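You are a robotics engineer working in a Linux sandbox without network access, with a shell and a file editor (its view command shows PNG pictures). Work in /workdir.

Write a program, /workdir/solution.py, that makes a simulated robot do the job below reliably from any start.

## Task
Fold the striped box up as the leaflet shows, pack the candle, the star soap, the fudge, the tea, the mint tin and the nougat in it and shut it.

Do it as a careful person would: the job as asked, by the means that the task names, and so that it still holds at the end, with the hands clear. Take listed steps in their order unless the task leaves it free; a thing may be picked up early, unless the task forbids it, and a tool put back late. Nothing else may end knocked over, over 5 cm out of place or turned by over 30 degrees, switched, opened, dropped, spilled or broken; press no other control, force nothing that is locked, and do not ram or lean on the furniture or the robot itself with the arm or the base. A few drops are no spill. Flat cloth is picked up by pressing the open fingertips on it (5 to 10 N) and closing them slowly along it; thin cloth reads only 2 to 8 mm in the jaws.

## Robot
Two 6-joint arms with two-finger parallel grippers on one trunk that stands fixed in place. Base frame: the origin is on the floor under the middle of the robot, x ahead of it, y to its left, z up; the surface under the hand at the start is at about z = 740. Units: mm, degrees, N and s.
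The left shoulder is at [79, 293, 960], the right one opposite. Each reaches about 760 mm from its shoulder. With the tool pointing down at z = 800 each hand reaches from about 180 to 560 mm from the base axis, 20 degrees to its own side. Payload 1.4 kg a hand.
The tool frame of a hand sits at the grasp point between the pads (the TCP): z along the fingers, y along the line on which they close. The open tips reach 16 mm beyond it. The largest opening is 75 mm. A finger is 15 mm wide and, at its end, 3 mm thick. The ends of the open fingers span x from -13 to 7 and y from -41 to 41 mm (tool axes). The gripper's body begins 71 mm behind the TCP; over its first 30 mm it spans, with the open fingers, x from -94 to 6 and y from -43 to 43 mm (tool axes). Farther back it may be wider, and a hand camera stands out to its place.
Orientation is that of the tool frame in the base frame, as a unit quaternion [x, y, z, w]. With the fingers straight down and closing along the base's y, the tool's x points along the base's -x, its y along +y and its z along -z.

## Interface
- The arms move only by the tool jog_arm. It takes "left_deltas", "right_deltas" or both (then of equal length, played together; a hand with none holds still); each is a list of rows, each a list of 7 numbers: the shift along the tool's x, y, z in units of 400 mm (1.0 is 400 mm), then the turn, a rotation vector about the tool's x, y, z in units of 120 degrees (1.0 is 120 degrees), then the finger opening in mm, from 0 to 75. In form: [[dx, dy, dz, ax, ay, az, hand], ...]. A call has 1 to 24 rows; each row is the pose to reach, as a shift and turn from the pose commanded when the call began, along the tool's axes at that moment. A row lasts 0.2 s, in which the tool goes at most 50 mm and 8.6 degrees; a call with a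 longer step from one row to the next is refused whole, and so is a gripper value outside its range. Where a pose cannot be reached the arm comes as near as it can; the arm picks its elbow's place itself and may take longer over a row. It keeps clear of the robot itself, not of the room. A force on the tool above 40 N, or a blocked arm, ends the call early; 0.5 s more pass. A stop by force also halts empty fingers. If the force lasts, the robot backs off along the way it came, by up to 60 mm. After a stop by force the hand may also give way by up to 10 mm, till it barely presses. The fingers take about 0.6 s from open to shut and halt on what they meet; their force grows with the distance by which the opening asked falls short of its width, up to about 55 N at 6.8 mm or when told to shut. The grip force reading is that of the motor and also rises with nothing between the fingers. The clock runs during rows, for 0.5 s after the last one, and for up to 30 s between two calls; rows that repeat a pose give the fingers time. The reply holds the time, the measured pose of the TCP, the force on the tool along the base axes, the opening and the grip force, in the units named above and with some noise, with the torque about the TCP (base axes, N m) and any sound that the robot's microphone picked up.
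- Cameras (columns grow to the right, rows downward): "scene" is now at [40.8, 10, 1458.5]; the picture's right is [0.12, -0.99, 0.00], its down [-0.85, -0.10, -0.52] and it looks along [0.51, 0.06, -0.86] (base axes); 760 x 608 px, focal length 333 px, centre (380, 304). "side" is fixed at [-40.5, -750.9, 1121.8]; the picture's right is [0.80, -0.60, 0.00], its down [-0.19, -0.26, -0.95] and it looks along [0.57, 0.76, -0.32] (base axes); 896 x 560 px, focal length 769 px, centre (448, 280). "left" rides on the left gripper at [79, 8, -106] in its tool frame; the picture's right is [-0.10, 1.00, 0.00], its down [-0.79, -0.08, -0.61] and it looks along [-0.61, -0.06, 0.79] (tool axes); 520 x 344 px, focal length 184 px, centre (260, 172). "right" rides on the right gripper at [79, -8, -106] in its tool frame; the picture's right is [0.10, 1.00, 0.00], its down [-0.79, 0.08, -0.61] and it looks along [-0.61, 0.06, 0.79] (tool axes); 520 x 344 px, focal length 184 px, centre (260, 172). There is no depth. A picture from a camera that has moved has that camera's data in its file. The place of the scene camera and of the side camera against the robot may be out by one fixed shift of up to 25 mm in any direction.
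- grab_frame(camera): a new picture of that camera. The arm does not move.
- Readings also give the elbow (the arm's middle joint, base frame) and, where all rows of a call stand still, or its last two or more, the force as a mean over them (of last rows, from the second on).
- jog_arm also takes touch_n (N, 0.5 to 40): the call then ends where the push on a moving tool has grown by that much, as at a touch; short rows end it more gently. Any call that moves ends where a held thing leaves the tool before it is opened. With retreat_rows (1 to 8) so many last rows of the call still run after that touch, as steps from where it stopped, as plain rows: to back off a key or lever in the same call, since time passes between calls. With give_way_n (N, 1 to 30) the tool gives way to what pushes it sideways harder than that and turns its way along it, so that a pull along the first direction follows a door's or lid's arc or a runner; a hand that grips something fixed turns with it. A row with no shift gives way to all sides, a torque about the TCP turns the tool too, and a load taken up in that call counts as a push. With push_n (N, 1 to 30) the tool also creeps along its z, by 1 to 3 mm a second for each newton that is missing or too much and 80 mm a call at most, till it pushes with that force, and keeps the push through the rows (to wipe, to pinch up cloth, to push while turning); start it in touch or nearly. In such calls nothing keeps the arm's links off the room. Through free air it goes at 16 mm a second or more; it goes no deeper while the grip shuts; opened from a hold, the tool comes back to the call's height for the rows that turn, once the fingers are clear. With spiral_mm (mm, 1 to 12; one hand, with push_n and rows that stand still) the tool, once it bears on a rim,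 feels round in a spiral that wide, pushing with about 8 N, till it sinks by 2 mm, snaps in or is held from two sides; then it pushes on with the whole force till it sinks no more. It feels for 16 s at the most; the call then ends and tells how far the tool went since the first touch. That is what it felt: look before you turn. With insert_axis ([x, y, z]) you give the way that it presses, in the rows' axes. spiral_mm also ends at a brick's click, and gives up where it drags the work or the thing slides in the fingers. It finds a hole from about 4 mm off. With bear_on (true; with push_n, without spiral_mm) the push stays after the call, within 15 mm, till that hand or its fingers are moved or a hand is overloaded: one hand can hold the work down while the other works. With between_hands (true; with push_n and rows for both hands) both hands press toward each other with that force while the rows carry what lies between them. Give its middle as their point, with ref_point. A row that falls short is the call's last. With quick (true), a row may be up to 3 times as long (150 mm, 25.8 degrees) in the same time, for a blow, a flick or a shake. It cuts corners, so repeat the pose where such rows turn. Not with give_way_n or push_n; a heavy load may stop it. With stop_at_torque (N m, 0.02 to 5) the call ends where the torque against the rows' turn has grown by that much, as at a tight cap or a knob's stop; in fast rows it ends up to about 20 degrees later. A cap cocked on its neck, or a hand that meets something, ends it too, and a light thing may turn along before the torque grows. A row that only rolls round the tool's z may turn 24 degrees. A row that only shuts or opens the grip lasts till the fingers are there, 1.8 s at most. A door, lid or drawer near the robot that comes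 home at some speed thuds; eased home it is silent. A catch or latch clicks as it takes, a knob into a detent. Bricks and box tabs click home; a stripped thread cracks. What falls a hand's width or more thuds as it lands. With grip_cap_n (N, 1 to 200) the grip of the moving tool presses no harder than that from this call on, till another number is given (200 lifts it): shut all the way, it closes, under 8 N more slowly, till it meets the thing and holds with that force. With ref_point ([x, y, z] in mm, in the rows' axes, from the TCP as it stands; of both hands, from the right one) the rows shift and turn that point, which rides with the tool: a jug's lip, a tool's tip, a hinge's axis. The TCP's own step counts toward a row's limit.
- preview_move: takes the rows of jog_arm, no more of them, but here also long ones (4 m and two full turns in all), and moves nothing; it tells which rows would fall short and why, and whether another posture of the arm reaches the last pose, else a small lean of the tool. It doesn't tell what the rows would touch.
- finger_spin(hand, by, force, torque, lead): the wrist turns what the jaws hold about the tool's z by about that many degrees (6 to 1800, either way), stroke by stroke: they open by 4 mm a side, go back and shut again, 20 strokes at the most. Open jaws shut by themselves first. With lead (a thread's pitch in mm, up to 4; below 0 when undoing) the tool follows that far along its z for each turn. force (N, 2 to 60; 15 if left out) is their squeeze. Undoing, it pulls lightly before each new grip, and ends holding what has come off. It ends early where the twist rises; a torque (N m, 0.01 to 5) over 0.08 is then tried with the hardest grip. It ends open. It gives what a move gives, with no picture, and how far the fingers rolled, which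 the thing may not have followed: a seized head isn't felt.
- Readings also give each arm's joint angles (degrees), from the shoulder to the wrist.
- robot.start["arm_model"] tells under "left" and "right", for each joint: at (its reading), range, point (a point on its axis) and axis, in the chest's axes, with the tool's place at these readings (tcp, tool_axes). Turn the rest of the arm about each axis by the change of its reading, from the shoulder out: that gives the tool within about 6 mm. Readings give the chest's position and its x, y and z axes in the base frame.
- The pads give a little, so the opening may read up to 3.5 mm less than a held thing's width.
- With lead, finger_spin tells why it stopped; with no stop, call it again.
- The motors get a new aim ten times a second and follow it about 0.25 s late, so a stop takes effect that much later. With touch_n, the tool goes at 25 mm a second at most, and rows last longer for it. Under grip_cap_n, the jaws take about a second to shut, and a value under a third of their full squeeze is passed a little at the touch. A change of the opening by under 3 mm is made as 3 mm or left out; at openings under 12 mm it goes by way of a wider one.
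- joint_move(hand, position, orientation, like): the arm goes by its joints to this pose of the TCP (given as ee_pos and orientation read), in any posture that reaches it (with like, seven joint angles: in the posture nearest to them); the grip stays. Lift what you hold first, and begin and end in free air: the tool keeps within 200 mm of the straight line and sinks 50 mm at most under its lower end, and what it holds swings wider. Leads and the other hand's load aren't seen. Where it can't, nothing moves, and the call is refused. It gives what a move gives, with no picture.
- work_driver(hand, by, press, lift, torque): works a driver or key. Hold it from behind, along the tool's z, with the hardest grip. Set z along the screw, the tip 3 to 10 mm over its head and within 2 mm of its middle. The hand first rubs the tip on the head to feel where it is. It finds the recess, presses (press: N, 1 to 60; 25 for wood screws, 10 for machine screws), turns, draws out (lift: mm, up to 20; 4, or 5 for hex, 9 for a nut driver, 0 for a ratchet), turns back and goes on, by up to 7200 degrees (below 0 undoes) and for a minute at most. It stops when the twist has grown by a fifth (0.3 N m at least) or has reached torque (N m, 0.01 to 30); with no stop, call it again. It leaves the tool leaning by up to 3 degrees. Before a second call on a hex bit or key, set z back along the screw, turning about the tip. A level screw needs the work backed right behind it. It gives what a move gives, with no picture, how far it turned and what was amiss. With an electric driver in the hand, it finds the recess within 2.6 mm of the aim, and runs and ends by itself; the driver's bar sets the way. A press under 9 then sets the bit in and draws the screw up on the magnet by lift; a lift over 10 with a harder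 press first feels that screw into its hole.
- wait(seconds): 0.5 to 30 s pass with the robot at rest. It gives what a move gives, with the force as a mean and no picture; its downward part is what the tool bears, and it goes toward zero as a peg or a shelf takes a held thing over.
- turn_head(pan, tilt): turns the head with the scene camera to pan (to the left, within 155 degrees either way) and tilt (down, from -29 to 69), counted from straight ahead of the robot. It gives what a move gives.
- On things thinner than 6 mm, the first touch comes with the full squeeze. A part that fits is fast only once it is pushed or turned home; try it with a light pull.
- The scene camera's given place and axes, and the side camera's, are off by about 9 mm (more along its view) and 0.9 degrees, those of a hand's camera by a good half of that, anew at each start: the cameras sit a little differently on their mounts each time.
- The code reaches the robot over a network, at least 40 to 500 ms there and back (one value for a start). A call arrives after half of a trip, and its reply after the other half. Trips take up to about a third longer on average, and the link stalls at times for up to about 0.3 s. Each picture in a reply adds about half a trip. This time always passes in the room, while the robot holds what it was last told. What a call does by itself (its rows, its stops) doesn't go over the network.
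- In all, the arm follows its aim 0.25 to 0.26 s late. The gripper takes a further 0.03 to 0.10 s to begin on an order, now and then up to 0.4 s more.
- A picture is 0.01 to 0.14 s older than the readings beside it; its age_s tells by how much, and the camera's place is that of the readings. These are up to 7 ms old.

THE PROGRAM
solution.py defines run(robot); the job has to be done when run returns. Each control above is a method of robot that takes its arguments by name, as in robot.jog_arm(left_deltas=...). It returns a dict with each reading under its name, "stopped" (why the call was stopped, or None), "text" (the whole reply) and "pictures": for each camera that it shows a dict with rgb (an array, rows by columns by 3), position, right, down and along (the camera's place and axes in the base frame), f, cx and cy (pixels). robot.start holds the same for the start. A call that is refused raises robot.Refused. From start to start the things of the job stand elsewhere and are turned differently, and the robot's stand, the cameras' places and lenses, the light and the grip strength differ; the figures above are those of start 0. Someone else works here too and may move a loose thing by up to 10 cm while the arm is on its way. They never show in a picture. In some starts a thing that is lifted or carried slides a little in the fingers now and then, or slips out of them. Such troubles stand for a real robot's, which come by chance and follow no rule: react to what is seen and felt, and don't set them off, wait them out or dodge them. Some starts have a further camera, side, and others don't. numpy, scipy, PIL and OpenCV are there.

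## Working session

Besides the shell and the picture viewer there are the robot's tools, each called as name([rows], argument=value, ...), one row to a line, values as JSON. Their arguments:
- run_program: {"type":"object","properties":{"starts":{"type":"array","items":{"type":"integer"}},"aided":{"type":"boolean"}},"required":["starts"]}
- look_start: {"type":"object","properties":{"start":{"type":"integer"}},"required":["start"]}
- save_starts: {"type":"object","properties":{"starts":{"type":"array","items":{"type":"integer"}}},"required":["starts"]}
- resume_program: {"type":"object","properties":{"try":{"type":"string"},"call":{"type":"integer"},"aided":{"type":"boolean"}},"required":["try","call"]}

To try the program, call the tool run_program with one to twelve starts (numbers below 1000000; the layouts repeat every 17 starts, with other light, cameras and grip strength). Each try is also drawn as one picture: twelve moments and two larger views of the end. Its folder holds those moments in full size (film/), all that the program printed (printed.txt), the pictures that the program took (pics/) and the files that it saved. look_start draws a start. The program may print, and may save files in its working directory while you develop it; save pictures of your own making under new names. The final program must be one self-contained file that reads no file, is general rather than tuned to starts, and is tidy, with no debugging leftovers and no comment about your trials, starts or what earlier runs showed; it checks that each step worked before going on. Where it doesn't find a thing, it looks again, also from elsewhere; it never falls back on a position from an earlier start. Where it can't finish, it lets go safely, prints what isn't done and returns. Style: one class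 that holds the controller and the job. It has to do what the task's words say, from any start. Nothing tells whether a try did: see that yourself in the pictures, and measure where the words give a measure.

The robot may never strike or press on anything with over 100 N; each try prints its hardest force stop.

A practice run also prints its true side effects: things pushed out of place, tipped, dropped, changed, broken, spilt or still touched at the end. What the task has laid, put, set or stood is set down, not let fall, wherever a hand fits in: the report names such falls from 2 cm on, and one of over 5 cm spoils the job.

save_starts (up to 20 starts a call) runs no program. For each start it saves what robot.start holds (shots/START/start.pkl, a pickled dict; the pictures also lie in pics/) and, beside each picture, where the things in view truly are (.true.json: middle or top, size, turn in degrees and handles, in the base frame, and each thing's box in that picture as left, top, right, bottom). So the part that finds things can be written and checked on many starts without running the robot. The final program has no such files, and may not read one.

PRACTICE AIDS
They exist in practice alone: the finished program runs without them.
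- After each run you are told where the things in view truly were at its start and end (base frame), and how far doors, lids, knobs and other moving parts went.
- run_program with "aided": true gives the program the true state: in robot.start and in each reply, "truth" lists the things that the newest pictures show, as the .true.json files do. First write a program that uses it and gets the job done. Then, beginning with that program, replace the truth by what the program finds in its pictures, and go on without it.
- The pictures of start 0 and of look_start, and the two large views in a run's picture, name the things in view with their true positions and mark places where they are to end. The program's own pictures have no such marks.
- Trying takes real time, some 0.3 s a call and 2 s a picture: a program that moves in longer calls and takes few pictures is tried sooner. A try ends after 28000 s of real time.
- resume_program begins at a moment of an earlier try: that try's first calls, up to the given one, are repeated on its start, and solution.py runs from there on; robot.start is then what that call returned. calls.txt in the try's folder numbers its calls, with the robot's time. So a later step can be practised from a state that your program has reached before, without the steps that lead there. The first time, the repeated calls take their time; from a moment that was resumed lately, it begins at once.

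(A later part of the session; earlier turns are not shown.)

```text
truly, parts that move: striped box right front ear turns from 90 (shut) to 0 (open) degrees: -0 at the start, -13 to 152.7 on the way, 89.6 at the end; striped box inner wall turns from 90 (shut) to 0 (open) degrees: -0 at the start, -0.1 to 127.5 on the way, 87.4 at the end; striped box wall top turns from 90 (shut) to 0 (open) degrees: -0 at the start, -1.4 to 97 on the way, 91.8 at the end; striped box front wall turns from 90 (shut) to 0 (open) degrees: -0 at the start, -0.7 to 90.5 on the way, 89.5 at the end; striped box right side turns from 90 (shut) to 0 (open) degrees: -0 at the start, -0 to 147 on the way, 89.4 at the end; striped box left front ear turns from 90 (shut) to 0 (open) degrees: -0 at the start, -13 to 153 on the way, 89.6 at the end; striped box right back ear turns from 90 (shut) to 0 (open) degrees: 0 at the start, -13.3 to 152.9 on the way, 89.5 at the end; striped box right lid wing turns from 90 (shut) to 0 (open) degrees: 0 at the start, -0.7 to 159.8 on the way, 90.3 at the end
Next: prepare the work
Next: raise the sides
Next: set the sides upright
Next: bend the inner wall
Next: fold the near front ear
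Next: fold the far front ear
Next: raise the front wall
Next: roll and lock the inner wall
Next: fold the far back ear
Next: fold the near back ear
Next: raise the back wall
Next: crease the near wing
Next: crease the far wing
Next: crease the flap
Next: set the box down
Next: pack the candle
Next: pack the star soap
Next: pack the fudge
Next: pack the tea
Next: pack the mint tin
Next: pack the nougat
Next: check that all is packed
Next: shut the lid
Next: take the hands away
The box is folded, packed and shut.

start 149: the program ran to its end; ended at 1392 s after 654 calls; force stops 0; side effects: none; picture: runs/096_start149/film.png
truly, at the start (base frame, mm): striped box middle [333.0, -111.0, 741.0], turned 169.0 degrees; candle middle [284.0, 350.0, 759.0], turned -17.0 degrees; striped box inside top [333.0, -112.0, 742.0], turned 169.0 degrees; star soap middle [351.0, 327.0, 758.0], turned -30.0 degrees; fudge middle [256.0, 275.0, 758.0], turned 66.0 degrees; tea middle [321.0, 250.0, 759.0], turned -15.0 degrees; mint tin middle [227.0, 200.0, 758.0], turned -33.0 degrees; nougat middle [292.0, 175.0, 758.0], turned 73.0 degrees; striped box right front ear middle [238.0, 7.0, 741.0], turned to -0.0 degrees (shut 90.0, open 0.0); striped box inner wall middle [363.0, 38.0, 741.0], turned to -0.0 degrees (shut 90.0, open 0.0); striped box wall top middle [358.0, 11.0, 741.0], turned to -0.0 degrees (shut 90.0, open 0.0); striped box front wall middle [352.0, -17.0, 741.0], turned to -0.0 degrees (shut 90.0, open 0.0); treats board middle [288.0, 263.0, 744.0], turned -21.0 degrees; striped box right side middle [218.0, -88.0, 741.0], turned to -0.0 degrees (shut 90.0, open 0.0); striped box left front ear middle [467.0, -40.0, 741.0],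 turned to -0.0 degrees (shut 90.0, open 0.0); striped box right back ear middle [200.0, -181.0, 741.0], turned to 0.0 degrees (shut 90.0, open 0.0)
truly, at the end (base frame, mm): striped box middle [378.0, -57.0, 741.0], turned 177.0 degrees; candle middle [417.0, -84.0, 752.0], turned -58.0 degrees; striped box inside top [378.0, -58.0, 742.0], turned 177.0 degrees; star soap middle [331.0, -84.0, 751.0], turned -113.0 degrees; fudge middle [375.0, -92.0, 751.0], turned -93.0 degrees; tea middle [421.0, -33.0, 752.0], turned -92.0 degrees; mint tin middle [334.0, -39.0, 751.0], turned -24.0 degrees; nougat middle [379.0, -29.0, 751.0], turned 87.0 degrees; treats board middle [285.0, 258.0, 744.0], turned -22.0 degrees; striped box wall top middle [382.0, 11.0, 793.0], turned to 88.4 degrees (shut 90.0, open 0.0); striped box front wall middle [382.0, 13.0, 767.0], turned to 89.5 degrees (shut 90.0, open 0.0); striped box inner wall middle [382.0, 8.0, 768.0], turned to 90.8 degrees (shut 90.0, open 0.0); striped box lid flap middle [381.0, 5.0, 765.0], turned to 87.6 degrees (shut 90.0, open 0.0); striped box left front ear middle [444.0, 7.0, 767.0], turned to 89.6 degrees (shut 90.0, open 0.0); striped box right lid wing middle [290.0, -52.0, 770.0], turned to 89.2 degrees (shut 90.0, open 0.0); striped box right side middle [287.0, -51.0, 767.0], turned to 89.4 degrees (shut 90.0, open 0.0)
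truly, parts that move: striped box right front ear turns from 90 (shut) to 0 (open) degrees: -0 at the start, -6.3 to 152.3 on the way, 89.6 at the end; striped box inner wall turns from 90 (shut) to 0 (open) degrees: -0 at the start, -0.1 to 127.6 on the way, 90.8 at the end; striped box wall top turns from 90 (shut) to 0 (open) degrees: -0 at the start, -0.5 to 93 on the way, 88.4 at the end; striped box front wall turns from 90 (shut) to 0 (open) degrees: -0 at the start, -1.1 to 90.5 on the way, 89.5 at the end; striped box right side turns from 90 (shut) to 0 (open) degrees: -0 at the start, -0 to 142.9 on the way, 89.4 at the end; striped box left front ear turns from 90 (shut) to 0 (open) degrees: -0 at the start, -8.6 to 152.6 on the way, 89.6 at the end; striped box right back ear turns from 90 (shut) to 0 (open) degrees: 0 at the start, -6.4 to 152.7 on the way, 89.6 at the end; striped box lid flap turns from 90 (shut) to 0 (open) degrees: 0 at the start, -19.1 to 136.1 on the way, 87.6 at the end
Next: prepare the work
Next: raise the sides
Next: set the sides upright
Next: bend the inner wall
Next: fold the near front ear
Next: fold the far front ear
Next: raise the front wall
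Next: roll and lock the inner wall
Next: fold the far back ear
Next: fold the near back ear
Next: raise the back wall
Next: crease the near wing
Next: crease the far wing
Next: crease the flap
Next: set the box down
Next: pack the candle
Next: pack the star soap
Next: pack the fudge
Next: pack the tea
Next: pack the mint tin
Trouble: left hand out of reach, approached as far as the arm can: row 1 (row 1: the arm can't take that pose from this posture; short by 0.0 mm and 3.0 degrees)
Next: pack the nougat
Next: check that all is packed
Next: shut the lid
Next: take the hands away
The box is folded, packed and shut.

start 142: the program ran to its end; ended at 1397 s after 623 calls; force stops 2, the hardest at 40 N; side effects: none; picture: runs/096_start142/film.png
truly, at the start (base frame, mm): striped box middle [351.0, -183.0, 741.0], turned -153.0 degrees; candle middle [536.0, 56.0, 759.0], turned -154.0 degrees; striped box inside top [351.0, -185.0, 742.0], turned -153.0 degrees; star soap middle [471.0, 28.0, 758.0], turned -167.0 degrees; fudge middle [505.0, 130.0, 758.0], turned -71.0 degrees; tea middle [441.0, 104.0, 759.0], turned -152.0 degrees; mint tin middle [475.0, 204.0, 758.0], turned -170.0 degrees; nougat middle [410.0, 178.0, 758.0], turned -64.0 degrees; striped box wall top middle [294.0, -73.0, 741.0], turned to -0.0 degrees (shut 90.0, open 0.0); striped box inner wall middle [281.0, -49.0, 741.0], turned to -0.0 degrees (shut 90.0, open 0.0); striped box front wall middle [307.0, -98.0, 741.0], turned to -0.0 degrees (shut 90.0, open 0.0); striped box right front ear middle [203.0, -152.0, 741.0], turned to -0.0 degrees (shut 90.0, open 0.0); treats board middle [473.0, 117.0, 744.0], turned -158.0 degrees; striped box left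 front ear middle [410.0, -44.0, 741.0], turned to -0.0 degrees (shut 90.0, open 0.0); striped box right side middle [247.0, -237.0, 741.0], turned to 0.0 degrees (shut 90.0, open 0.0); striped box left side middle [455.0, -129.0, 741.0], turned to -0.0 degrees (shut 90.0, open 0.0)
truly, at the end (base frame, mm): striped box middle [349.0, -99.0, 741.0], turned 172.0 degrees; candle middle [387.0, -130.0, 752.0], turned 167.0 degrees; striped box inside top [349.0, -100.0, 742.0], turned 172.0 degrees; star soap middle [300.0, -125.0, 751.0], turned 172.0 degrees; fudge middle [342.0, -133.0, 751.0], turned -97.0 degrees; tea middle [394.0, -80.0, 752.0], turned 173.0 degrees; mint tin middle [309.0, -66.0, 751.0], turned 134.0 degrees; nougat middle [350.0, -72.0, 751.0], turned -96.0 degrees; treats board middle [473.0, 117.0, 744.0], turned -158.0 degrees; striped box right front ear middle [297.0, -23.0, 767.0], turned to 89.6 degrees (shut 90.0, open 0.0); striped box wall top middle [358.0, -32.0, 793.0], turned to 91.8 degrees (shut 90.0, open 0.0); striped box front wall middle [358.0, -30.0, 767.0], turned to 89.5 degrees (shut 90.0, open 0.0); striped box inner wall middle [358.0, -35.0, 767.0], turned to 87.4 degrees (shut 90.0, open 0.0); striped box lid flap middle [357.0, -38.0, 772.0], turned to 87.9 degrees (shut 90.0, open 0.0); striped box back wall middle [339.0, -169.0, 767.0], turned to 87.7 degrees (shut 90.0, open 0.0); striped box left front ear middle [420.0, -41.0, 767.0], turned to 89.6 degrees (shut 90.0, open 0.0)
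truly, parts that move: striped box wall top turns from 90 (shut) to 0 (open) degrees: -0 at the start, -0.8 to 96.4 on the way, 91.8 at the end; striped box inner wall turns from 90 (shut) to 0 (open) degrees: -0 at the start, -0.1 to 127.8 on the way, 87.4 at the end; striped box front wall turns from 90 (shut) to 0 (open) degrees: -0 at the start, -0.8 to 90.5 on the way, 89.5 at the end; striped box right front ear turns from 90 (shut) to 0 (open) degrees: -0 at the start, -16.7 to 152.5 on the way, 89.6 at the end; striped box left front ear turns from 90 (shut) to 0 (open) degrees: -0 at the start, -14 to 153 on the way, 89.6 at the end; striped box right side turns from 90 (shut) to 0 (open) degrees: 0 at the start, 0 to 148.3 on the way, 89.4 at the end; striped box left side turns from 90 (shut) to 0 (open) degrees: -0 at the start, -0 to 147.5 on the way, 89.5 at the end; striped box back wall turns from 90 (shut) to 0 (open) degrees: -0 at the start, -0.9 to 90.5 on the way, 87.7 at the end
Next: prepare the work
Next: raise the sides
Next: set the sides upright
Next: bend the inner wall
Next: fold the near front ear
Next: fold the far front ear
Next: raise the front wall
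Next: roll and lock the inner wall
Next: fold the far back ear
Next: fold the near back ear
Next: raise the back wall
Next: crease the near wing
Next: crease the far wing
Next: crease the flap
Next: set the box down
Next: pack the candle
Next: pack the star soap
Next: pack the fudge
Next: pack the tea
Next: pack the mint tin
Next: pack the nougat
Next: check that all is packed
Next: shut the lid
Next: take the hands away
The box is folded, packed and shut.

start 138: the program ran to its end; ended at 1417 s after 629 calls; force stops 0; side effects: none; picture: runs/096_start138/film.png
truly, at the start (base frame, mm): striped box middle [506.0, -108.0, 741.0], turned 166.0 degrees; candle middle [463.0, 82.0, 761.0], turned 158.0 degrees; striped box inside top [506.0, -109.0, 742.0], turned 166.0 degrees; star soap middle [399.0, 111.0, 760.0], turned 145.0 degrees; fudge middle [498.0, 153.0, 760.0], turned -119.0 degrees; tea middle [435.0, 184.0, 760.0], turned 160.0 degrees; mint tin middle [533.0, 225.0, 759.0], turned 142.0 degrees; nougat middle [471.0, 256.0, 758.0], turned -112.0 degrees; striped box right side middle [393.0, -80.0, 741.0], turned to 0.0 degrees (shut 90.0, open 0.0); striped box right back ear middle [370.0, -172.0, 741.0], turned to 0.0 degrees (shut 90.0, open 0.0); treats board middle [467.0, 169.0, 746.0], turned 154.0 degrees; striped box right front ear middle [416.0, 14.0, 741.0], turned to 0.1 degrees (shut 90.0, open 0.0); striped box right lid wing middle [356.0, -268.0, 741.0], turned to 0.0 degrees (shut 90.0, open 0.0); striped box back wall middle [483.0, -201.0, 741.0], turned to 0.0 degrees (shut 90.0, open 0.0); striped box front wall middle [530.0, -15.0, 741.0], turned to -0.1 degrees (shut 90.0, open 0.0);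 striped box wall top middle [536.0, 12.0, 741.0], turned to -0.0 degrees (shut 90.0, open 0.0)
truly, at the end (base frame, mm): striped box middle [404.0, -64.0, 741.0], turned 178.0 degrees; candle middle [444.0, -90.0, 752.0], turned 116.0 degrees; striped box inside top [404.0, -65.0, 742.0], turned 178.0 degrees; star soap middle [352.0, -90.0, 751.0], turned 103.0 degrees; fudge middle [399.0, -98.0, 751.0], turned -92.0 degrees; tea middle [445.0, -38.0, 752.0], turned 89.0 degrees; mint tin middle [360.0, -35.0, 751.0], turned 92.0 degrees; nougat middle [403.0, -37.0, 751.0], turned -92.0 degrees; treats board middle [467.0, 169.0, 744.0], turned 154.0 degrees; striped box right front ear middle [344.0, 6.0, 767.0], turned to 89.6 degrees (shut 90.0, open 0.0); striped box wall top middle [406.0, 4.0, 793.0], turned to 92.1 degrees (shut 90.0, open 0.0); striped box front wall middle [406.0, 6.0, 767.0], turned to 89.5 degrees (shut 90.0, open 0.0); striped box inner wall middle [406.0, 1.0, 767.0], turned to 87.1 degrees (shut 90.0, open 0.0); striped box lid flap middle [406.0, -3.0, 768.0], turned to 86.4 degrees (shut 90.0, open 0.0); striped box left front ear middle [468.0, 1.0, 767.0], turned to 89.6 degrees (shut 90.0, open 0.0); striped box right side middle [313.0, -60.0, 767.0], turned to 89.5 degrees (shut 90.0, open 0.0)
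truly, parts that move: striped box right side turns from 90 (shut) to 0 (open) degrees: 0 at the start, 0 to 151.1 on the way, 89.5 at the end; striped box right back ear turns from 90 (shut) to 0 (open) degrees: 0 at the start, -24.4 to 152.5 on the way, 89.5 at the end; striped box right front ear turns from 90 (shut) to 0 (open) degrees: 0.1 at the start, -24 to 152.3 on the way, 89.6 at the end; striped box right lid wing turns from 90 (shut) to 0 (open) degrees: 0 at the start, -0.7 to 157.4 on the way, 89.2 at the end; striped box back wall turns from 90 (shut) to 0 (open) degrees: 0 at the start, -1.2 to 90.5 on the way, 87.7 at the end; striped box front wall turns from 90 (shut) to 0 (open) degrees: -0.1 at the start, -2 to 90.5 on the way, 89.5 at the end; striped box wall top turns from 90 (shut) to 0 (open) degrees: -0 at the start, -1 to 97.4 on the way, 92.1 at the end; striped box lid flap turns from 90 (shut) to 0 (open) degrees: -0 at the start, -16.9 to 136.3 on the way, 86.4 at the end
Next: prepare the work
Next: raise the sides
Next: set the sides upright
Next: bend the inner wall
Next: fold the near front ear
Next: fold the far front ear
Next: raise the front wall
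Next: roll and lock the inner wall
Next: fold the far back ear
Next: fold the near back ear
Next: raise the back wall
Next: crease the near wing
Next: crease the far wing
Next: crease the flap
Next: set the box down
Next: pack the candle
Next: pack the star soap
Trouble: the star soap isn't between the fingers
Next: pack the fudge
Next: pack the tea
Next: pack the mint tin
Trouble: stopped in row 5 (left hand): the held thing left the tool; the commanded pose is now the measured one
Next: pack the nougat
Next: check that all is packed
Next: shut the lid
Next: take the hands away
The box is folded, packed and shut.

start 144: the program ran to its end; ended at 1545 s after 663 calls; force stops 0; side effects: none; picture: runs/096_start144/film.png
truly, at the start (base frame, mm): striped box middle [539.0, -227.0, 741.0], turned 149.0 degrees; candle middle [500.0, 64.0, 759.0], turned -147.0 degrees; striped box inside top [539.0, -228.0, 742.0], turned 149.0 degrees; star soap middle [439.0, 28.0, 758.0], turned -160.0 degrees; fudge middle [462.0, 134.0, 758.0], turned -64.0 degrees; tea middle [400.0, 100.0, 759.0], turned -145.0 degrees; mint tin middle [423.0, 204.0, 758.0], turned -163.0 degrees; nougat middle [362.0, 170.0, 758.0], turned -57.0 degrees; striped box right side middle [439.0, -167.0, 741.0], turned to -0.0 degrees (shut 90.0, open 0.0); striped box right front ear middle [489.0, -84.0, 741.0], turned to -0.0 degrees (shut 90.0, open 0.0); striped box right back ear middle [390.0, -248.0, 741.0], turned to 0.0 degrees (shut 90.0, open 0.0); treats board middle [431.0, 117.0, 744.0], turned -151.0 degrees; striped box right lid wing middle [349.0, -336.0, 741.0], turned to 0.0 degrees (shut 90.0, open 0.0); striped box front wall middle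 [589.0, -145.0, 741.0], turned to -0.0 degrees (shut 90.0, open 0.0); striped box back wall middle [490.0, -309.0, 741.0], turned to -0.0 degrees (shut 90.0, open 0.0); striped box wall top middle [603.0, -121.0, 741.0], turned to -0.0 degrees (shut 90.0, open 0.0)
truly, at the end (base frame, mm): striped box middle [395.0, -115.0, 741.0], turned -179.0 degrees; candle middle [437.0, -144.0, 752.0], turned 172.0 degrees; striped box inside top [395.0, -116.0, 742.0], turned -179.0 degrees; star soap middle [352.0, -151.0, 751.0], turned -179.0 degrees; fudge middle [396.0, -153.0, 751.0], turned -89.0 degrees; tea middle [437.0, -92.0, 752.0], turned -179.0 degrees; mint tin middle [351.0, -92.0, 751.0], turned 156.0 degrees; nougat middle [393.0, -90.0, 751.0], turned -87.0 degrees; treats board middle [431.0, 117.0, 744.0], turned -151.0 degrees; striped box wall top middle [393.0, -47.0, 793.0], turned to 86.6 degrees (shut 90.0, open 0.0); striped box right front ear middle [331.0, -49.0, 767.0], turned to 89.6 degrees (shut 90.0, open 0.0); striped box front wall middle [393.0, -45.0, 767.0], turned to 89.5 degrees (shut 90.0, open 0.0); striped box inner wall middle [393.0, -50.0, 768.0], turned to 92.6 degrees (shut 90.0, open 0.0); striped box lid flap middle [393.0, -54.0, 772.0], turned to 88.0 degrees (shut 90.0, open 0.0); striped box right back ear middle [333.0, -184.0, 767.0], turned to 89.5 degrees (shut 90.0, open 0.0); striped box left front ear middle [455.0, -46.0, 767.0], turned to 89.6 degrees (shut 90.0, open 0.0)
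truly, parts that move: striped box right side turns from 90 (shut) to 0 (open) degrees: -0 at the start, -0 to 150.5 on the way, 89.9 at the end; striped box right front ear turns from 90 (shut) to 0 (open) degrees: -0 at the start, -23.3 to 152.8 on the way, 89.6 at the end; striped box right back ear turns from 90 (shut) to 0 (open) degrees: 0 at the start, -23.7 to 152.2 on the way, 89.5 at the end; striped box right lid wing turns from 90 (shut) to 0 (open) degrees: 0 at the start, 0 to 160.4 on the way, 91.3 at the end; striped box front wall turns from 90 (shut) to 0 (open) degrees: -0 at the start, -1.3 to 90.5 on the way, 89.5 at the end; striped box back wall turns from 90 (shut) to 0 (open) degrees: -0 at the start, -0.3 to 90.5 on the way, 87.7 at the end; striped box wall top turns from 90 (shut) to 0 (open) degrees: -0 at the start, -1 to 92.8 on the way, 86.6 at the end; striped box lid flap turns from 90 (shut) to 0 (open) degrees: 0 at the start, -16.2 to 137.3 on the way, 88 at the end
Next: prepare the work
Next: raise the sides
Next: set the sides upright
Trouble: the sides don't stay up
Next: bend the inner wall
Next: fold the near front ear
Next: fold the far front ear
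Next: raise the front wall
Next: roll and lock the inner wall
Next: fold the far back ear
Next: fold the near back ear
Next: raise the back wall
Next: crease the near wing
Next: crease the far wing
Next: crease the flap
Next: set the box down
Next: pack the candle
Next: pack the star soap
Trouble: the star soap isn't between the fingers
Next: pack the fudge
Next: pack the tea
Next: pack the mint tin
Next: pack the nougat
Next: check that all is packed
Next: shut the lid
Next: take the hands away
The box is folded, packed and shut.
```

```bash
cd /workdir; ls; cmp solution.py /tmp/solution_095.py && echo same; ls -d */096* 2>/dev/null | head -20
```

```text
dev
pics
runs
shots
solution.py
start0
state
v
same
runs/096_start129
runs/096_start130
runs/096_start131
runs/096_start132
runs/096_start133
runs/096_start134
runs/096_start136
runs/096_start138
runs/096_start142
runs/096_start144
runs/096_start147
runs/096_start149
```

```bash
cd /workdir; cat dev/ends.py; sed -n 1,400p dev/fold.py
```

```text
# crops of the packed and the shut box: python dev/ends.py RUN
import sys,glob,json,os,numpy as np,cv2
from PIL import Image, ImageDraw
ds=sorted(glob.glob(f'/workdir/runs/{sys.argv[1]}_start*'))
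W=Image.new('RGB',(6*300,4*250))
for i,d in enumerate(ds):
    lefts=sorted(glob.glob(d+'/pics/*left.png')); sc=sorted(glob.glob(d+'/pics/*scene.png'))
    before=[f for f in sc if os.path.basename(f)>os.path.basename(lefts[-1])][0]
    for j,f in enumerate((before,sc[-1])):
        c=json.load(open(f[:-3]+'json')); p=np.array([385,-100,760])-c['position']; z=p@c['along']
        x,y=c['cx']+c['f']*(p@c['right'])/z,c['cy']+c['f']*(p@c['down'])/z; r=c['f']*175/z
        im=Image.open(f).convert('RGB').crop((int(x-r),int(y-r/1.2),int(x+r),int(y+r/1.2))).resize((300,250),Image.LANCZOS)
        ImageDraw.Draw(im).text((4,4),d.split('start')[1]+' '+os.path.basename(f),fill=(255,0,0)); W.paste(im,((i%6)*300,(i//6*2+j)*250))
W.save('/workdir/v/a.png')
from setup import *


# How far short of a panel's edge the fingers are told to shut while they pry it up.
BITE = 12
# How the front wall may stand: flat, raised more or less, rolled and sprung back, or shut.
FRONT_STATES = [dict(front=front, top=top, inner=inner) for front, top, inner in ((0, 0, 42), (32, 3, 42), (54, 2, 30), (52, 30, 76), (90, 90, 90))]


# Poses to calibrate from, as hand, x, y, height and stance: high over the table, and low over the blank's usual place.
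HIGH_POSTS = [("right", 330, -380, 170, 270), ("right", 300, -260, 150, 180), ("right", 340, -140, 130, 100),
              ("left", 320, 60, 170, 90, 10, 270), ("left", 300, 0, 140, 170, 20, 300),
              ("left", 400, -40, 130, 60, 25, 315)]
LOW_POSTS = [("left", 330, -110, 80, 40, 38, 305), ("left", 420, -60, 80, 215, 38, 315), ("left", 400, 90, 170, 100),
             ("left", 330, -90, 90, 125, 18, 305), ("right", 380, -120, 80, 180, 30, 90),
             ("right", 280, -150, 70, 95, 25, 180), ("right", 420, -220, 70, 270, 35, 0),
             ("right", 360, -380, 80, 180, 25, 270), ("right", 290, -300, 70, 270, 20, 180),
             ("right", 430, -260, 60, 100)]


def rest_angle(folded):
    """A crease keeps about this much of the angle that it was folded to."""
    return np.clip(0.65 * (folded - 13), 0, 90)


class Fold(Setup):
    # Sides and front

    def follow(self, h, path, grips=None, pushes=None, limit=12):
        """Goes along poses in the box's frame, pushing harder wherever the soft arm has been held back."""
        extra = np.zeros(3)
        for i, T in enumerate(path):
            push = self.box[:3, :3] @ pushes[i] if pushes else 0
            self.go(h, T, grip=grips and grips[i:i + 1], force=push + extra, step=7)
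            _, points, axes = self.chain(h, self.solve(h, self.goal[h]))
            goal = apply(self.goal[h], TIP)
            levers = np.cross(axes, goal - points)
            give = levers.T @ (levers / STIFFNESS[:, None]) / 1000
            extra = extra + 0.6 * np.linalg.solve(give + 0.5 * np.eye(3), goal - self.tip(h))
            extra *= limit / max(np.linalg.norm(extra), limit)

    def stroke(self, h, crease, out, length, R, start, most=None, roll=42):
        """One fingertip stands on the card while the other finger takes a panel's edge up.

        A low panel is pried up by rolling the hand; a steeper one is then pushed over, to the angle given."""
        axis = np.cross(out, UP)
        inset = min(67 - length * cos(start), 60)
        foot = crease - out * inset + UP * CARD
        hand = lambda lean, width: about(foot, axis, lean) @ place(foot + out * width / 2, R)

        def span(lean, angle):
            """How far apart the fingertips are with the hand at a lean and the panel at an angle."""
            if angle - lean < 90:
                return inset * cos(lean) + length * cos(angle - lean)
            return inset * sin(angle) / sin(angle - lean)

        def stuck(lean):
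            """The panel's angle while its edge stays on the fingertip."""
            sine = min(sin(start) + inset / length * sin(lean), max(sin(70), sin(start)))
            return lean + np.degrees(np.arcsin(sine))

        width, flat, force = span(0, start), start < 6, 24 if start < 40 else 14
        down = about(foot + out * width / 2, axis, -2 * flat) @ hand(0, width) @ pose([0, 0, 0.7 * flat])
        ready = down if flat else hand(0, 73)
        self.go(h, [pose(UP * 70) @ ready, pose(UP * (length * sin(start) + 12)) @ ready], grip=75, grip_cap_n=200)
        lift = first = inv(self.box) @ self.press(h, self.box @ ready, 0.7 * force) @ inv(ready)
        if flat:
            self.go(h, lift @ down, force=-UP * 7, grip=width, rest=3, grip_cap_n=20)
        squeeze = 8 if start >= 40 else 5 if flat or most else 3.5
        self.go(h, lift @ down, force=-UP * force, grip=width - (BITE if start < 40 else 2), rest=4 if start < 40 else 1, grip_cap_n=squeeze)
        turns = [(lean, stuck(lean)) for lean in np.arange(3, (18 if most else roll) + 1, 3)]
        bite = [(BITE + lean / 14) * (start < 40) for lean, _ in turns]
        if most:
            upright = turns[-1][0], max(turns[-1][1], 92)
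            turns += [*np.linspace(turns[-1], upright, 6)[1:], *np.linspace(upright, (roll, most), 9)[1:]]
            bite += [0] * 13
        widths = [span(*step) for step in turns]
        path, grips = [hand(lean, w) for (lean, _), w in zip(turns, widths)], list(np.subtract(widths, bite))
        count = len(turns) - 8 * bool(most)
        pushes = [self.box[:3, :3] @ (out * sin(lean / 3) - UP * cos(lean / 3)) * np.interp(lean, (12, 42), (force, 0.85 * force)) for lean, _ in turns]
        for i in range(0, count, 4):
            part = slice(i, min(i + 4, count))
            self.go(h, [lift @ T for T in path[part]], force=pushes[part], grip=grips[part], rest=1 if most or part.stop < count else 8)
            lift = pose(UP * np.clip((self.force(h)[2] + self.load[h][2] + 2) / 3.5, -2.5, 2.5)) @ lift
        if most:
            self.go(h, [lift @ T for T in path[count:]], force=[-UP * 14] * 8, grip=widths[count:], rest=1, grip_cap_n=20)
        self.rep(f"stroke {start:.0f} {most}", h)
        lift = max(lift, first, key=lambda T: T[2, 3])
        self.go(h, [lift @ T for T in path[-2::-2] + [hand(0, 73)]], force=-UP * 4, grip=[min(w + 8, 75) for w in widths[-2::-2]] + [75], grip_cap_n=200)
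        self.go(h, [lift @ pose(UP * 5) @ hand(0, 73), pose(UP * 70) @ hand(0, 73)], force=[0 * UP] * 2)

    @staticmethod
    def stroke_ways(crease, out, cameras):
        """The outermost poses of the strokes on a panel, for each way of turning the hand."""
        extremes = (15, 36, 0), (15, 25, 42), (60, 10, 42), (60, 10, 42), (60, 36, 0)
        return [[about(crease - out * inset, np.cross(out, UP), roll)
                 @ place(crease + out * (reach - inset), aim(-UP, camera)) for inset, reach, roll in extremes]
                for camera in cameras]

    def pry(self, name, crease, out, length, cameras, wanted, most, roll, later=()):
        """Strokes a panel up till it stays at the wanted angle; the last stroke takes it to the angle most."""
        for count in range(10):
            before = self.box
            way, *_ = self.bring([("right", self.stroke_ways(crease, out, cameras)), *later], [crease + out * (length * cos(self.angles[name]) + 8)])
            lookout = place(crease + UP * 85, way[0][:3, :3])
            if not count or before is not self.box:
                self.approach("right", lookout, grip=75)
                self.locate("right", {name: 8})
            start = self.angles[name]
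            if start > wanted:
                return
            last = start > 27
            try:
                self.stroke("right", crease, out, length, way[0][:3, :3], start, *((most, roll) if last else ()))
            except Trouble:
                self.withdraw("right")
            self.go("right", lookout, grip=75, force=0 * UP, rest=1)
            self.angles[name] = max(rest_angle(most - 10), start) if last else start + 12
            if fit := self.locate("right", {name: 15}):
                self.angles[name] = min(self.angles[name], fit["angles"][name])
            if self.angles[name] > wanted:
                return
        raise Trouble(f"the {name} didn't come up")

    def first_side(self):
        """The side that lies away from the robot is the easier one to begin with."""
        return "near" if self.box[:3, 0] @ [2, 1, 0] > 0 else "far"

    def raise_sides(self, least=54):
        self.park("left")
        for end in sorted(("near", "far"), key=lambda end: end != self.first_side()):
            if self.angles[end + " side"] <= least:
                self.pry(end + " side", U * SIGN[end] * 91, U * SIGN[end], 52, (V, -V), 54, 130, 42, [("right", self.side_holds(end))])

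    def push_ways(self, end):
        """A fingertip's ways from outside a raised side, round its crease, till it lies well over the base."""
        out, start = SIGN[end] * U, self.angles[end + " side"]
        arc = [(38 * cos(angle), 38 * sin(angle)) for angle in (70, 90, 110, 130, 143, 151)]
        spots = [(52 * cos(start) + 14, 30), *arc]
        turns = [(0, lean, (7, 0, 16)) for lean in (0, 10, 20)] if end == "far" else [
            (camera, lean, (0, -3 * sin(camera), 16)) for lean in (22, 12, 4) for camera in (90, 270)]
        return [[place(out * (91 + u) + UP * (z + CARD), stance(camera, lean * share, 180), tip) for (u, z), share in zip(spots, (1, 1, 1, 0.7, 0.4, 0.4, 0.4))]
                for camera, lean, tip in turns]

    def set_sides(self, least=81):
        """The left hand holds the blank down, the right one folds each side over far enough that it stays upright."""
        holds = [[place([0, v, CARD], stance(0, lean, 90))] for v, lean in ((-105, 35), (-140, 40))]
        for _ in range(3):
            ends = [end for end in ("near", "far") if self.angles[end + " side"] < least]
            if not ends:
                return
            self.raise_sides(45)
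            hold, *paths = self.bring([("left", holds)] + [("right", self.push_ways(end), holds[0][0]) for end in ends])
            self.approach("right", paths[0][0], grip=0)
            self.hold_down("left", hold[0], 18)
            for end, path in zip(ends, paths):
                self.approach("right", path[0], grip=0)
                self.locate("right", {end + " side": 5}, 6)
                self.go("right", path[0], step=20)
                self.follow("right", path[1:] + path[-1:] * 2, pushes=[-UP * push for push in (0, 0, 0, 2, 3, 4, 4, 4)])
                self.go("right", path[-1], force=self.load["right"], rest=8)
                self.rep("pushed over")
                self.go("right", path[-2:1:-1], force=[0 * UP] * 4, step=12)
                self.angles.update({end + " side": 86, end + " front ear": -10, end + " back ear": -10})
                self.approach("right", place(U * SIGN[end] * 30, stance(heading(path[0][:3, 0]))), grip=75)
                self.locate("right", {end + " side": 8, end + " front ear": 6, end + " back ear": 6}, 6)
            self.let_up("left")
        raise Trouble("the sides don't stay up")

    def twist_panel(self, name, path, most, height=75):
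        """Pinches a panel's end, turns it round its crease and lets it set."""
        start, rest = self.angles[name], rest_angle(most)
        self.pinch("right", path[0], height, 60)
        self.angles[name] = (start + rest) / 2
        self.go("right", path[1:], rest=10)
        self.rep("twisted " + name)
        self.check_card("right")
        back = min(int((len(path) - 1) * (most - rest) / (most - start)), len(path) - 1)
        self.go("right", path[::-1][1:back + 1])
        self.angles[name] = rest
        self.release("right", height + 15)

    def check_ear(self, name):
        """An ear that catches turns the whole box instead."""
        before = self.box
        if not self.locate("right", {name: 12}, 8) or steps(before, self.box, 30, 15) > 1 or self.angles[name] < 72:
            self.angles[name] = min(self.angles[name], 45)
            raise Trouble(f"the {name} didn't stay folded")

    def ear_ways(self, end, row, most):
        name, s = f"{end} {row} ear", SIGN[end]
        spot = s * (126 if row == "front" else 129), SIGN[row] * 106
        return [[self.grasp(name, spot, -s * U, -s * SIGN[row] * V, {name: turn, end + " side": side}) for turn in np.linspace(self.angles[name] + lead, most, 20)]
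                for side in (89, 99, 80) for lead in (0, 10, 20)]

    def fold_front_ear(self, end):
        """The left hand holds the box by the inner wall meanwhile."""
        name = end + " front ear"
        self.set_sides(72)
        if self.angles[name] > 72:
            return
        holds = [[self.grasp("inner", (-68, -160), V, U, dict(inner=42), tilt)] for tilt in (0, 8)]
        hold, path = self.bring([("left", holds), ("right", self.ear_ways(end, "front", 153), holds[0][0])])
        aside = place([SIGN[end] * 50, 90, 0], stance(0))
        self.approach("right", aside, 95)
        self.pinch("left", hold[0])
        self.go("left", hold[0], force=-UP * 3)
        self.twist_panel(name, path, 153)
        self.approach("right", aside, 95)
        self.release("left")
        self.check_ear(name)

    def bend_inner_wall(self):
        """Takes the inner wall off the table, so that it can be pinched."""
        self.park("left")
        self.pry("inner", np.array([40, -126.4, 0]), -V, 50.4, (U,), 40, 105, 24)

    def roll_course(self):
        """Where the left hand's inner fingertip goes, how the hand leans, how far it is open and how it pushes.

        It pushes the front wall up to the ears, takes the inner wall over them and ends astride both."""
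        polar = lambda radius, angle: radius * np.array([cos(angle), sin(angle)])
        stages = [(34, 50, 22, 0), (44, 55, 22, 0), (54, 60, 22, 20), (65, 63, 20, 40), (74, 65, 16, 46),
                  (80, 68, 12, 46), (80, 80, 8, 46), (80, 92, 4, 46), (80, 104, 0, 42), (80, 116, 0, 36),
                  (81, 128, 0, 31), (83, 140, 0, 25), (86, 152, 0, 19), (89, 164, 0, 14)]
        course = [(polar(55, front) + polar(27, front + bend), lean, width,
                   np.array([0, sin(front + bend) * (bend < 100), cos(front + bend)]) * np.interp(front + bend, (90, 160), (0, 3.5)))
                  for front, bend, lean, width in stages]
        if self.angles["top"] + self.angles["inner"] < 80:
            return [((74, 52), 22, 0, 0 * UP)] + course
        return [((8, 82), 45, 70, 0 * UP), ((-15, 80), 45, 70, V), ((-37, 79), 45, 70, 2 * V), ((-26, 58), 30, 46, 2 * V - UP)] + course[-5:]

    def roll_way(self):
        return [place([52, -69.5 - out, up], rot("y", 22) @ stance(0, lean, 90), (0, -width / 2 - 1.5, 16)) for (out, up), lean, width, _ in self.roll_course()]

    @staticmethod
    def base_holds():
        return [[place([u, 15, CARD], stance(0, 32, 270))] for u in (40, 0)]

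    def hold_base(self, T):
        self.park("left")
        self.approach("right", T, grip=75)
        self.locate("right", {}, 8)
        self.hold_down("right", T, 22)

    def raise_front_wall(self):
        """The left hand lifts the front wall by the inner one, while the right hand holds the base down."""
        if self.angles["front"] > 20:
            return
        lifts = [[self.grasp("inner", (0, -160), V, U, dict(front=front, top=0, inner=55 - 0.45 * front), tilt) for front in np.linspace(0, 68, 13)] for tilt in (0, 12, 22)]
        hold, lift = self.bring([("right", self.base_holds()), ("left", lifts, self.base_holds()[0][0])])
        self.hold_base(hold[0])
        self.pinch("left", lift[0], force=14)
        self.go("left", lift[1:], step=8, rest=10)
        self.rep("lifted", "left")
        self.angles.update(front=34, top=5, inner=45)
        self.check_card("left")
        self.go("left", lift[-2:6:-1], step=8)
        self.release("left", 110)
        self.let_up("right")

    def roll_inner_wall(self):
        """The left hand rolls the inner wall over the ears, while the right one holds the base down."""
        self.raise_front_wall()
        roll, (*_, widths, pushes) = self.roll_way(), zip(*self.roll_course())
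        _, hold, _ = self.bring([("left", [roll], self.base_holds()[0][0]), ("right", self.base_holds()), ("right", self.lock_ways(), roll[-1])])
        self.hold_base(hold[0])
        self.approach("left", roll[0], 130, grip=widths[0])
        self.go("left", roll[0], step=20)
        self.angles.update(front=52, top=30, inner=76)
        self.follow("left", roll[1:], list(widths[1:]), pushes[1:])
        self.move("left", self.hand("left"), grip=0, rest=5, grip_cap_n=10)
        self.rep("squeezed", "left")
        if not 3 < self.state["left_width"] < 12:
            raise Trouble("the inner wall didn't come over the ears")
        self.angles.update(FRONT_STATES[-1])
        self.let_up("right", 80)

    def close_front(self):
        if self.clicks < 2:
            if self.angles["front"] < 80:
                self.roll_inner_wall()
            self.lock_front()
        self.park("right")
        if self.holds_front():
            self.release("left", 90, 50)
        locked = "near side", "far side", "near front ear", "far front ear"
        self.angles.update(FRONT_STATES[-1] | dict.fromkeys(locked, 90))
        self.find_box([dict.fromkeys(("near back ear", "far back ear"), -5)])

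    @staticmethod
    def lock_ways(v=-67):
        return [[place([-60, v - 2, 52], stance(*turn), (-2.5, 0, 16))] for turn in ((80, 20, 300), (60, 15, 270), (60, 30, 270))]

    def lock_front(self):
        """The left hand squeezes the walls together and the right one presses on their top, till both tabs click."""
        self.hold_front()
        for shift in 0, -3, 2:
            ways = self.lock_ways((apply(inv(self.box), self.tip("left"))[1] - 67.5) / 2 + shift)
            T, = self.way("right", ways, self.here("left")) or self.tow(*ways)
            self.approach("right", T, 80, grip=0)
            self.go("right", pose(UP * 10) @ T, rest=1)
            self.go("right", [T, T], force=[-UP * 8, -UP * 20], rest=2)
            for force, opening in (26, 10), (31, 14):
                if self.clicks >= 2 or self.tip("right")[2] < TABLE + 40:
                    break
                allowed = self.load["right"] @ -UP + 35 - self.force("right")[2]
                self.go("right", T, force=-UP * min(force, allowed), rest=1)
                self.rep("pressing")
                self.move("left", self.goal["left"], grip=opening, rest=2, grip_cap_n=200)
                self.rep("opened", "left")
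                for squeeze in 7, 40:
                    self.move("left", self.goal["left"], grip=0, rest=5, grip_cap_n=squeeze)
                    self.rep(f"lock {self.clicks}", "left")
            self.let_up("right", 80)
            if self.clicks >= 2:
                return
        raise Trouble("the front wall didn't lock")
```

```bash
cd /workdir; python dev/ends.py 096 2>&1 | tail -5; cat runs/096_start133/printed.txt | head -60; grep -n "stop\|force" runs/096_start133/calls.txt | grep -i "stop" | head -20; wc -l runs/096_start133/calls.txt; ls runs/096_start133/pics | tail -60
```

```text
Next: prepare the work
Next: raise the sides
Next: set the sides upright
Next: bend the inner wall
Next: fold the near front ear
Next: fold the far front ear
Next: raise the front wall
Next: roll and lock the inner wall
Trouble: the inner wall didn't come over the ears
Trouble: stopped in row 1 (left hand): the force on the tool passed its limit at 44 N (the readings are from after the stop); the commanded pose is now the measured one
Trouble: stopped in row 1 (left hand): the force on the tool passed its limit at 42 N (the readings are from after the stop); the commanded pose is now the measured one
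Trouble: stopped in row 1 (left hand): the force on the tool passed its limit at 42 N (the readings are from after the stop); the commanded pose is now the measured one
Trouble: stopped in row 1 (left hand): the force on the tool passed its limit at 43 N (the readings are from after the stop); the commanded pose is now the measured one
Trouble: stopped in row 1 (left hand): the force on the tool passed its limit at 42 N (the readings are from after the stop); the commanded pose is now the measured one
Trouble: stopped in row 1 (left hand): the force on the tool passed its limit at 41 N (the readings are from after the stop); the commanded pose is now the measured one
Not done: roll and lock the inner wall, fold the far back ear, fold the near back ear, raise the back wall, crease the near wing, crease the far wing, crease the flap, set the box down, pack the candle, pack the star soap, pack the fudge, pack the tea, pack the mint tin, pack the nougat, check that all is packed, shut the lid, take the hands away
545 runs/096_start133/calls.txt
239_right.json
239_right.png
242_right.json
242_right.png
256_right.json
256_right.png
262_right.json
262_right.png
276_right.json
276_right.png
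290_right.json
290_right.png
304_right.json
304_right.png
327_right.json
327_right.png
348_right.json
348_right.png
358_right.json
358_right.png
360_right.json
360_right.png
378_right.json
378_right.png
410_scene.json
410_scene.png
412_right.json
412_right.png
414_right.json
414_right.png
441_scene.json
441_scene.png
443_right.json
443_right.png
445_right.json
445_right.png
472_scene.json
472_scene.png
474_right.json
474_right.png
476_right.json
476_right.png
503_scene.json
503_scene.png
505_right.json
505_right.png
507_right.json
507_right.png
534_scene.json
534_scene.png
536_right.json
536_right.png
538_right.json
538_right.png
565_scene.json
565_scene.png
567_right.json
567_right.png
569_right.json
569_right.png
```

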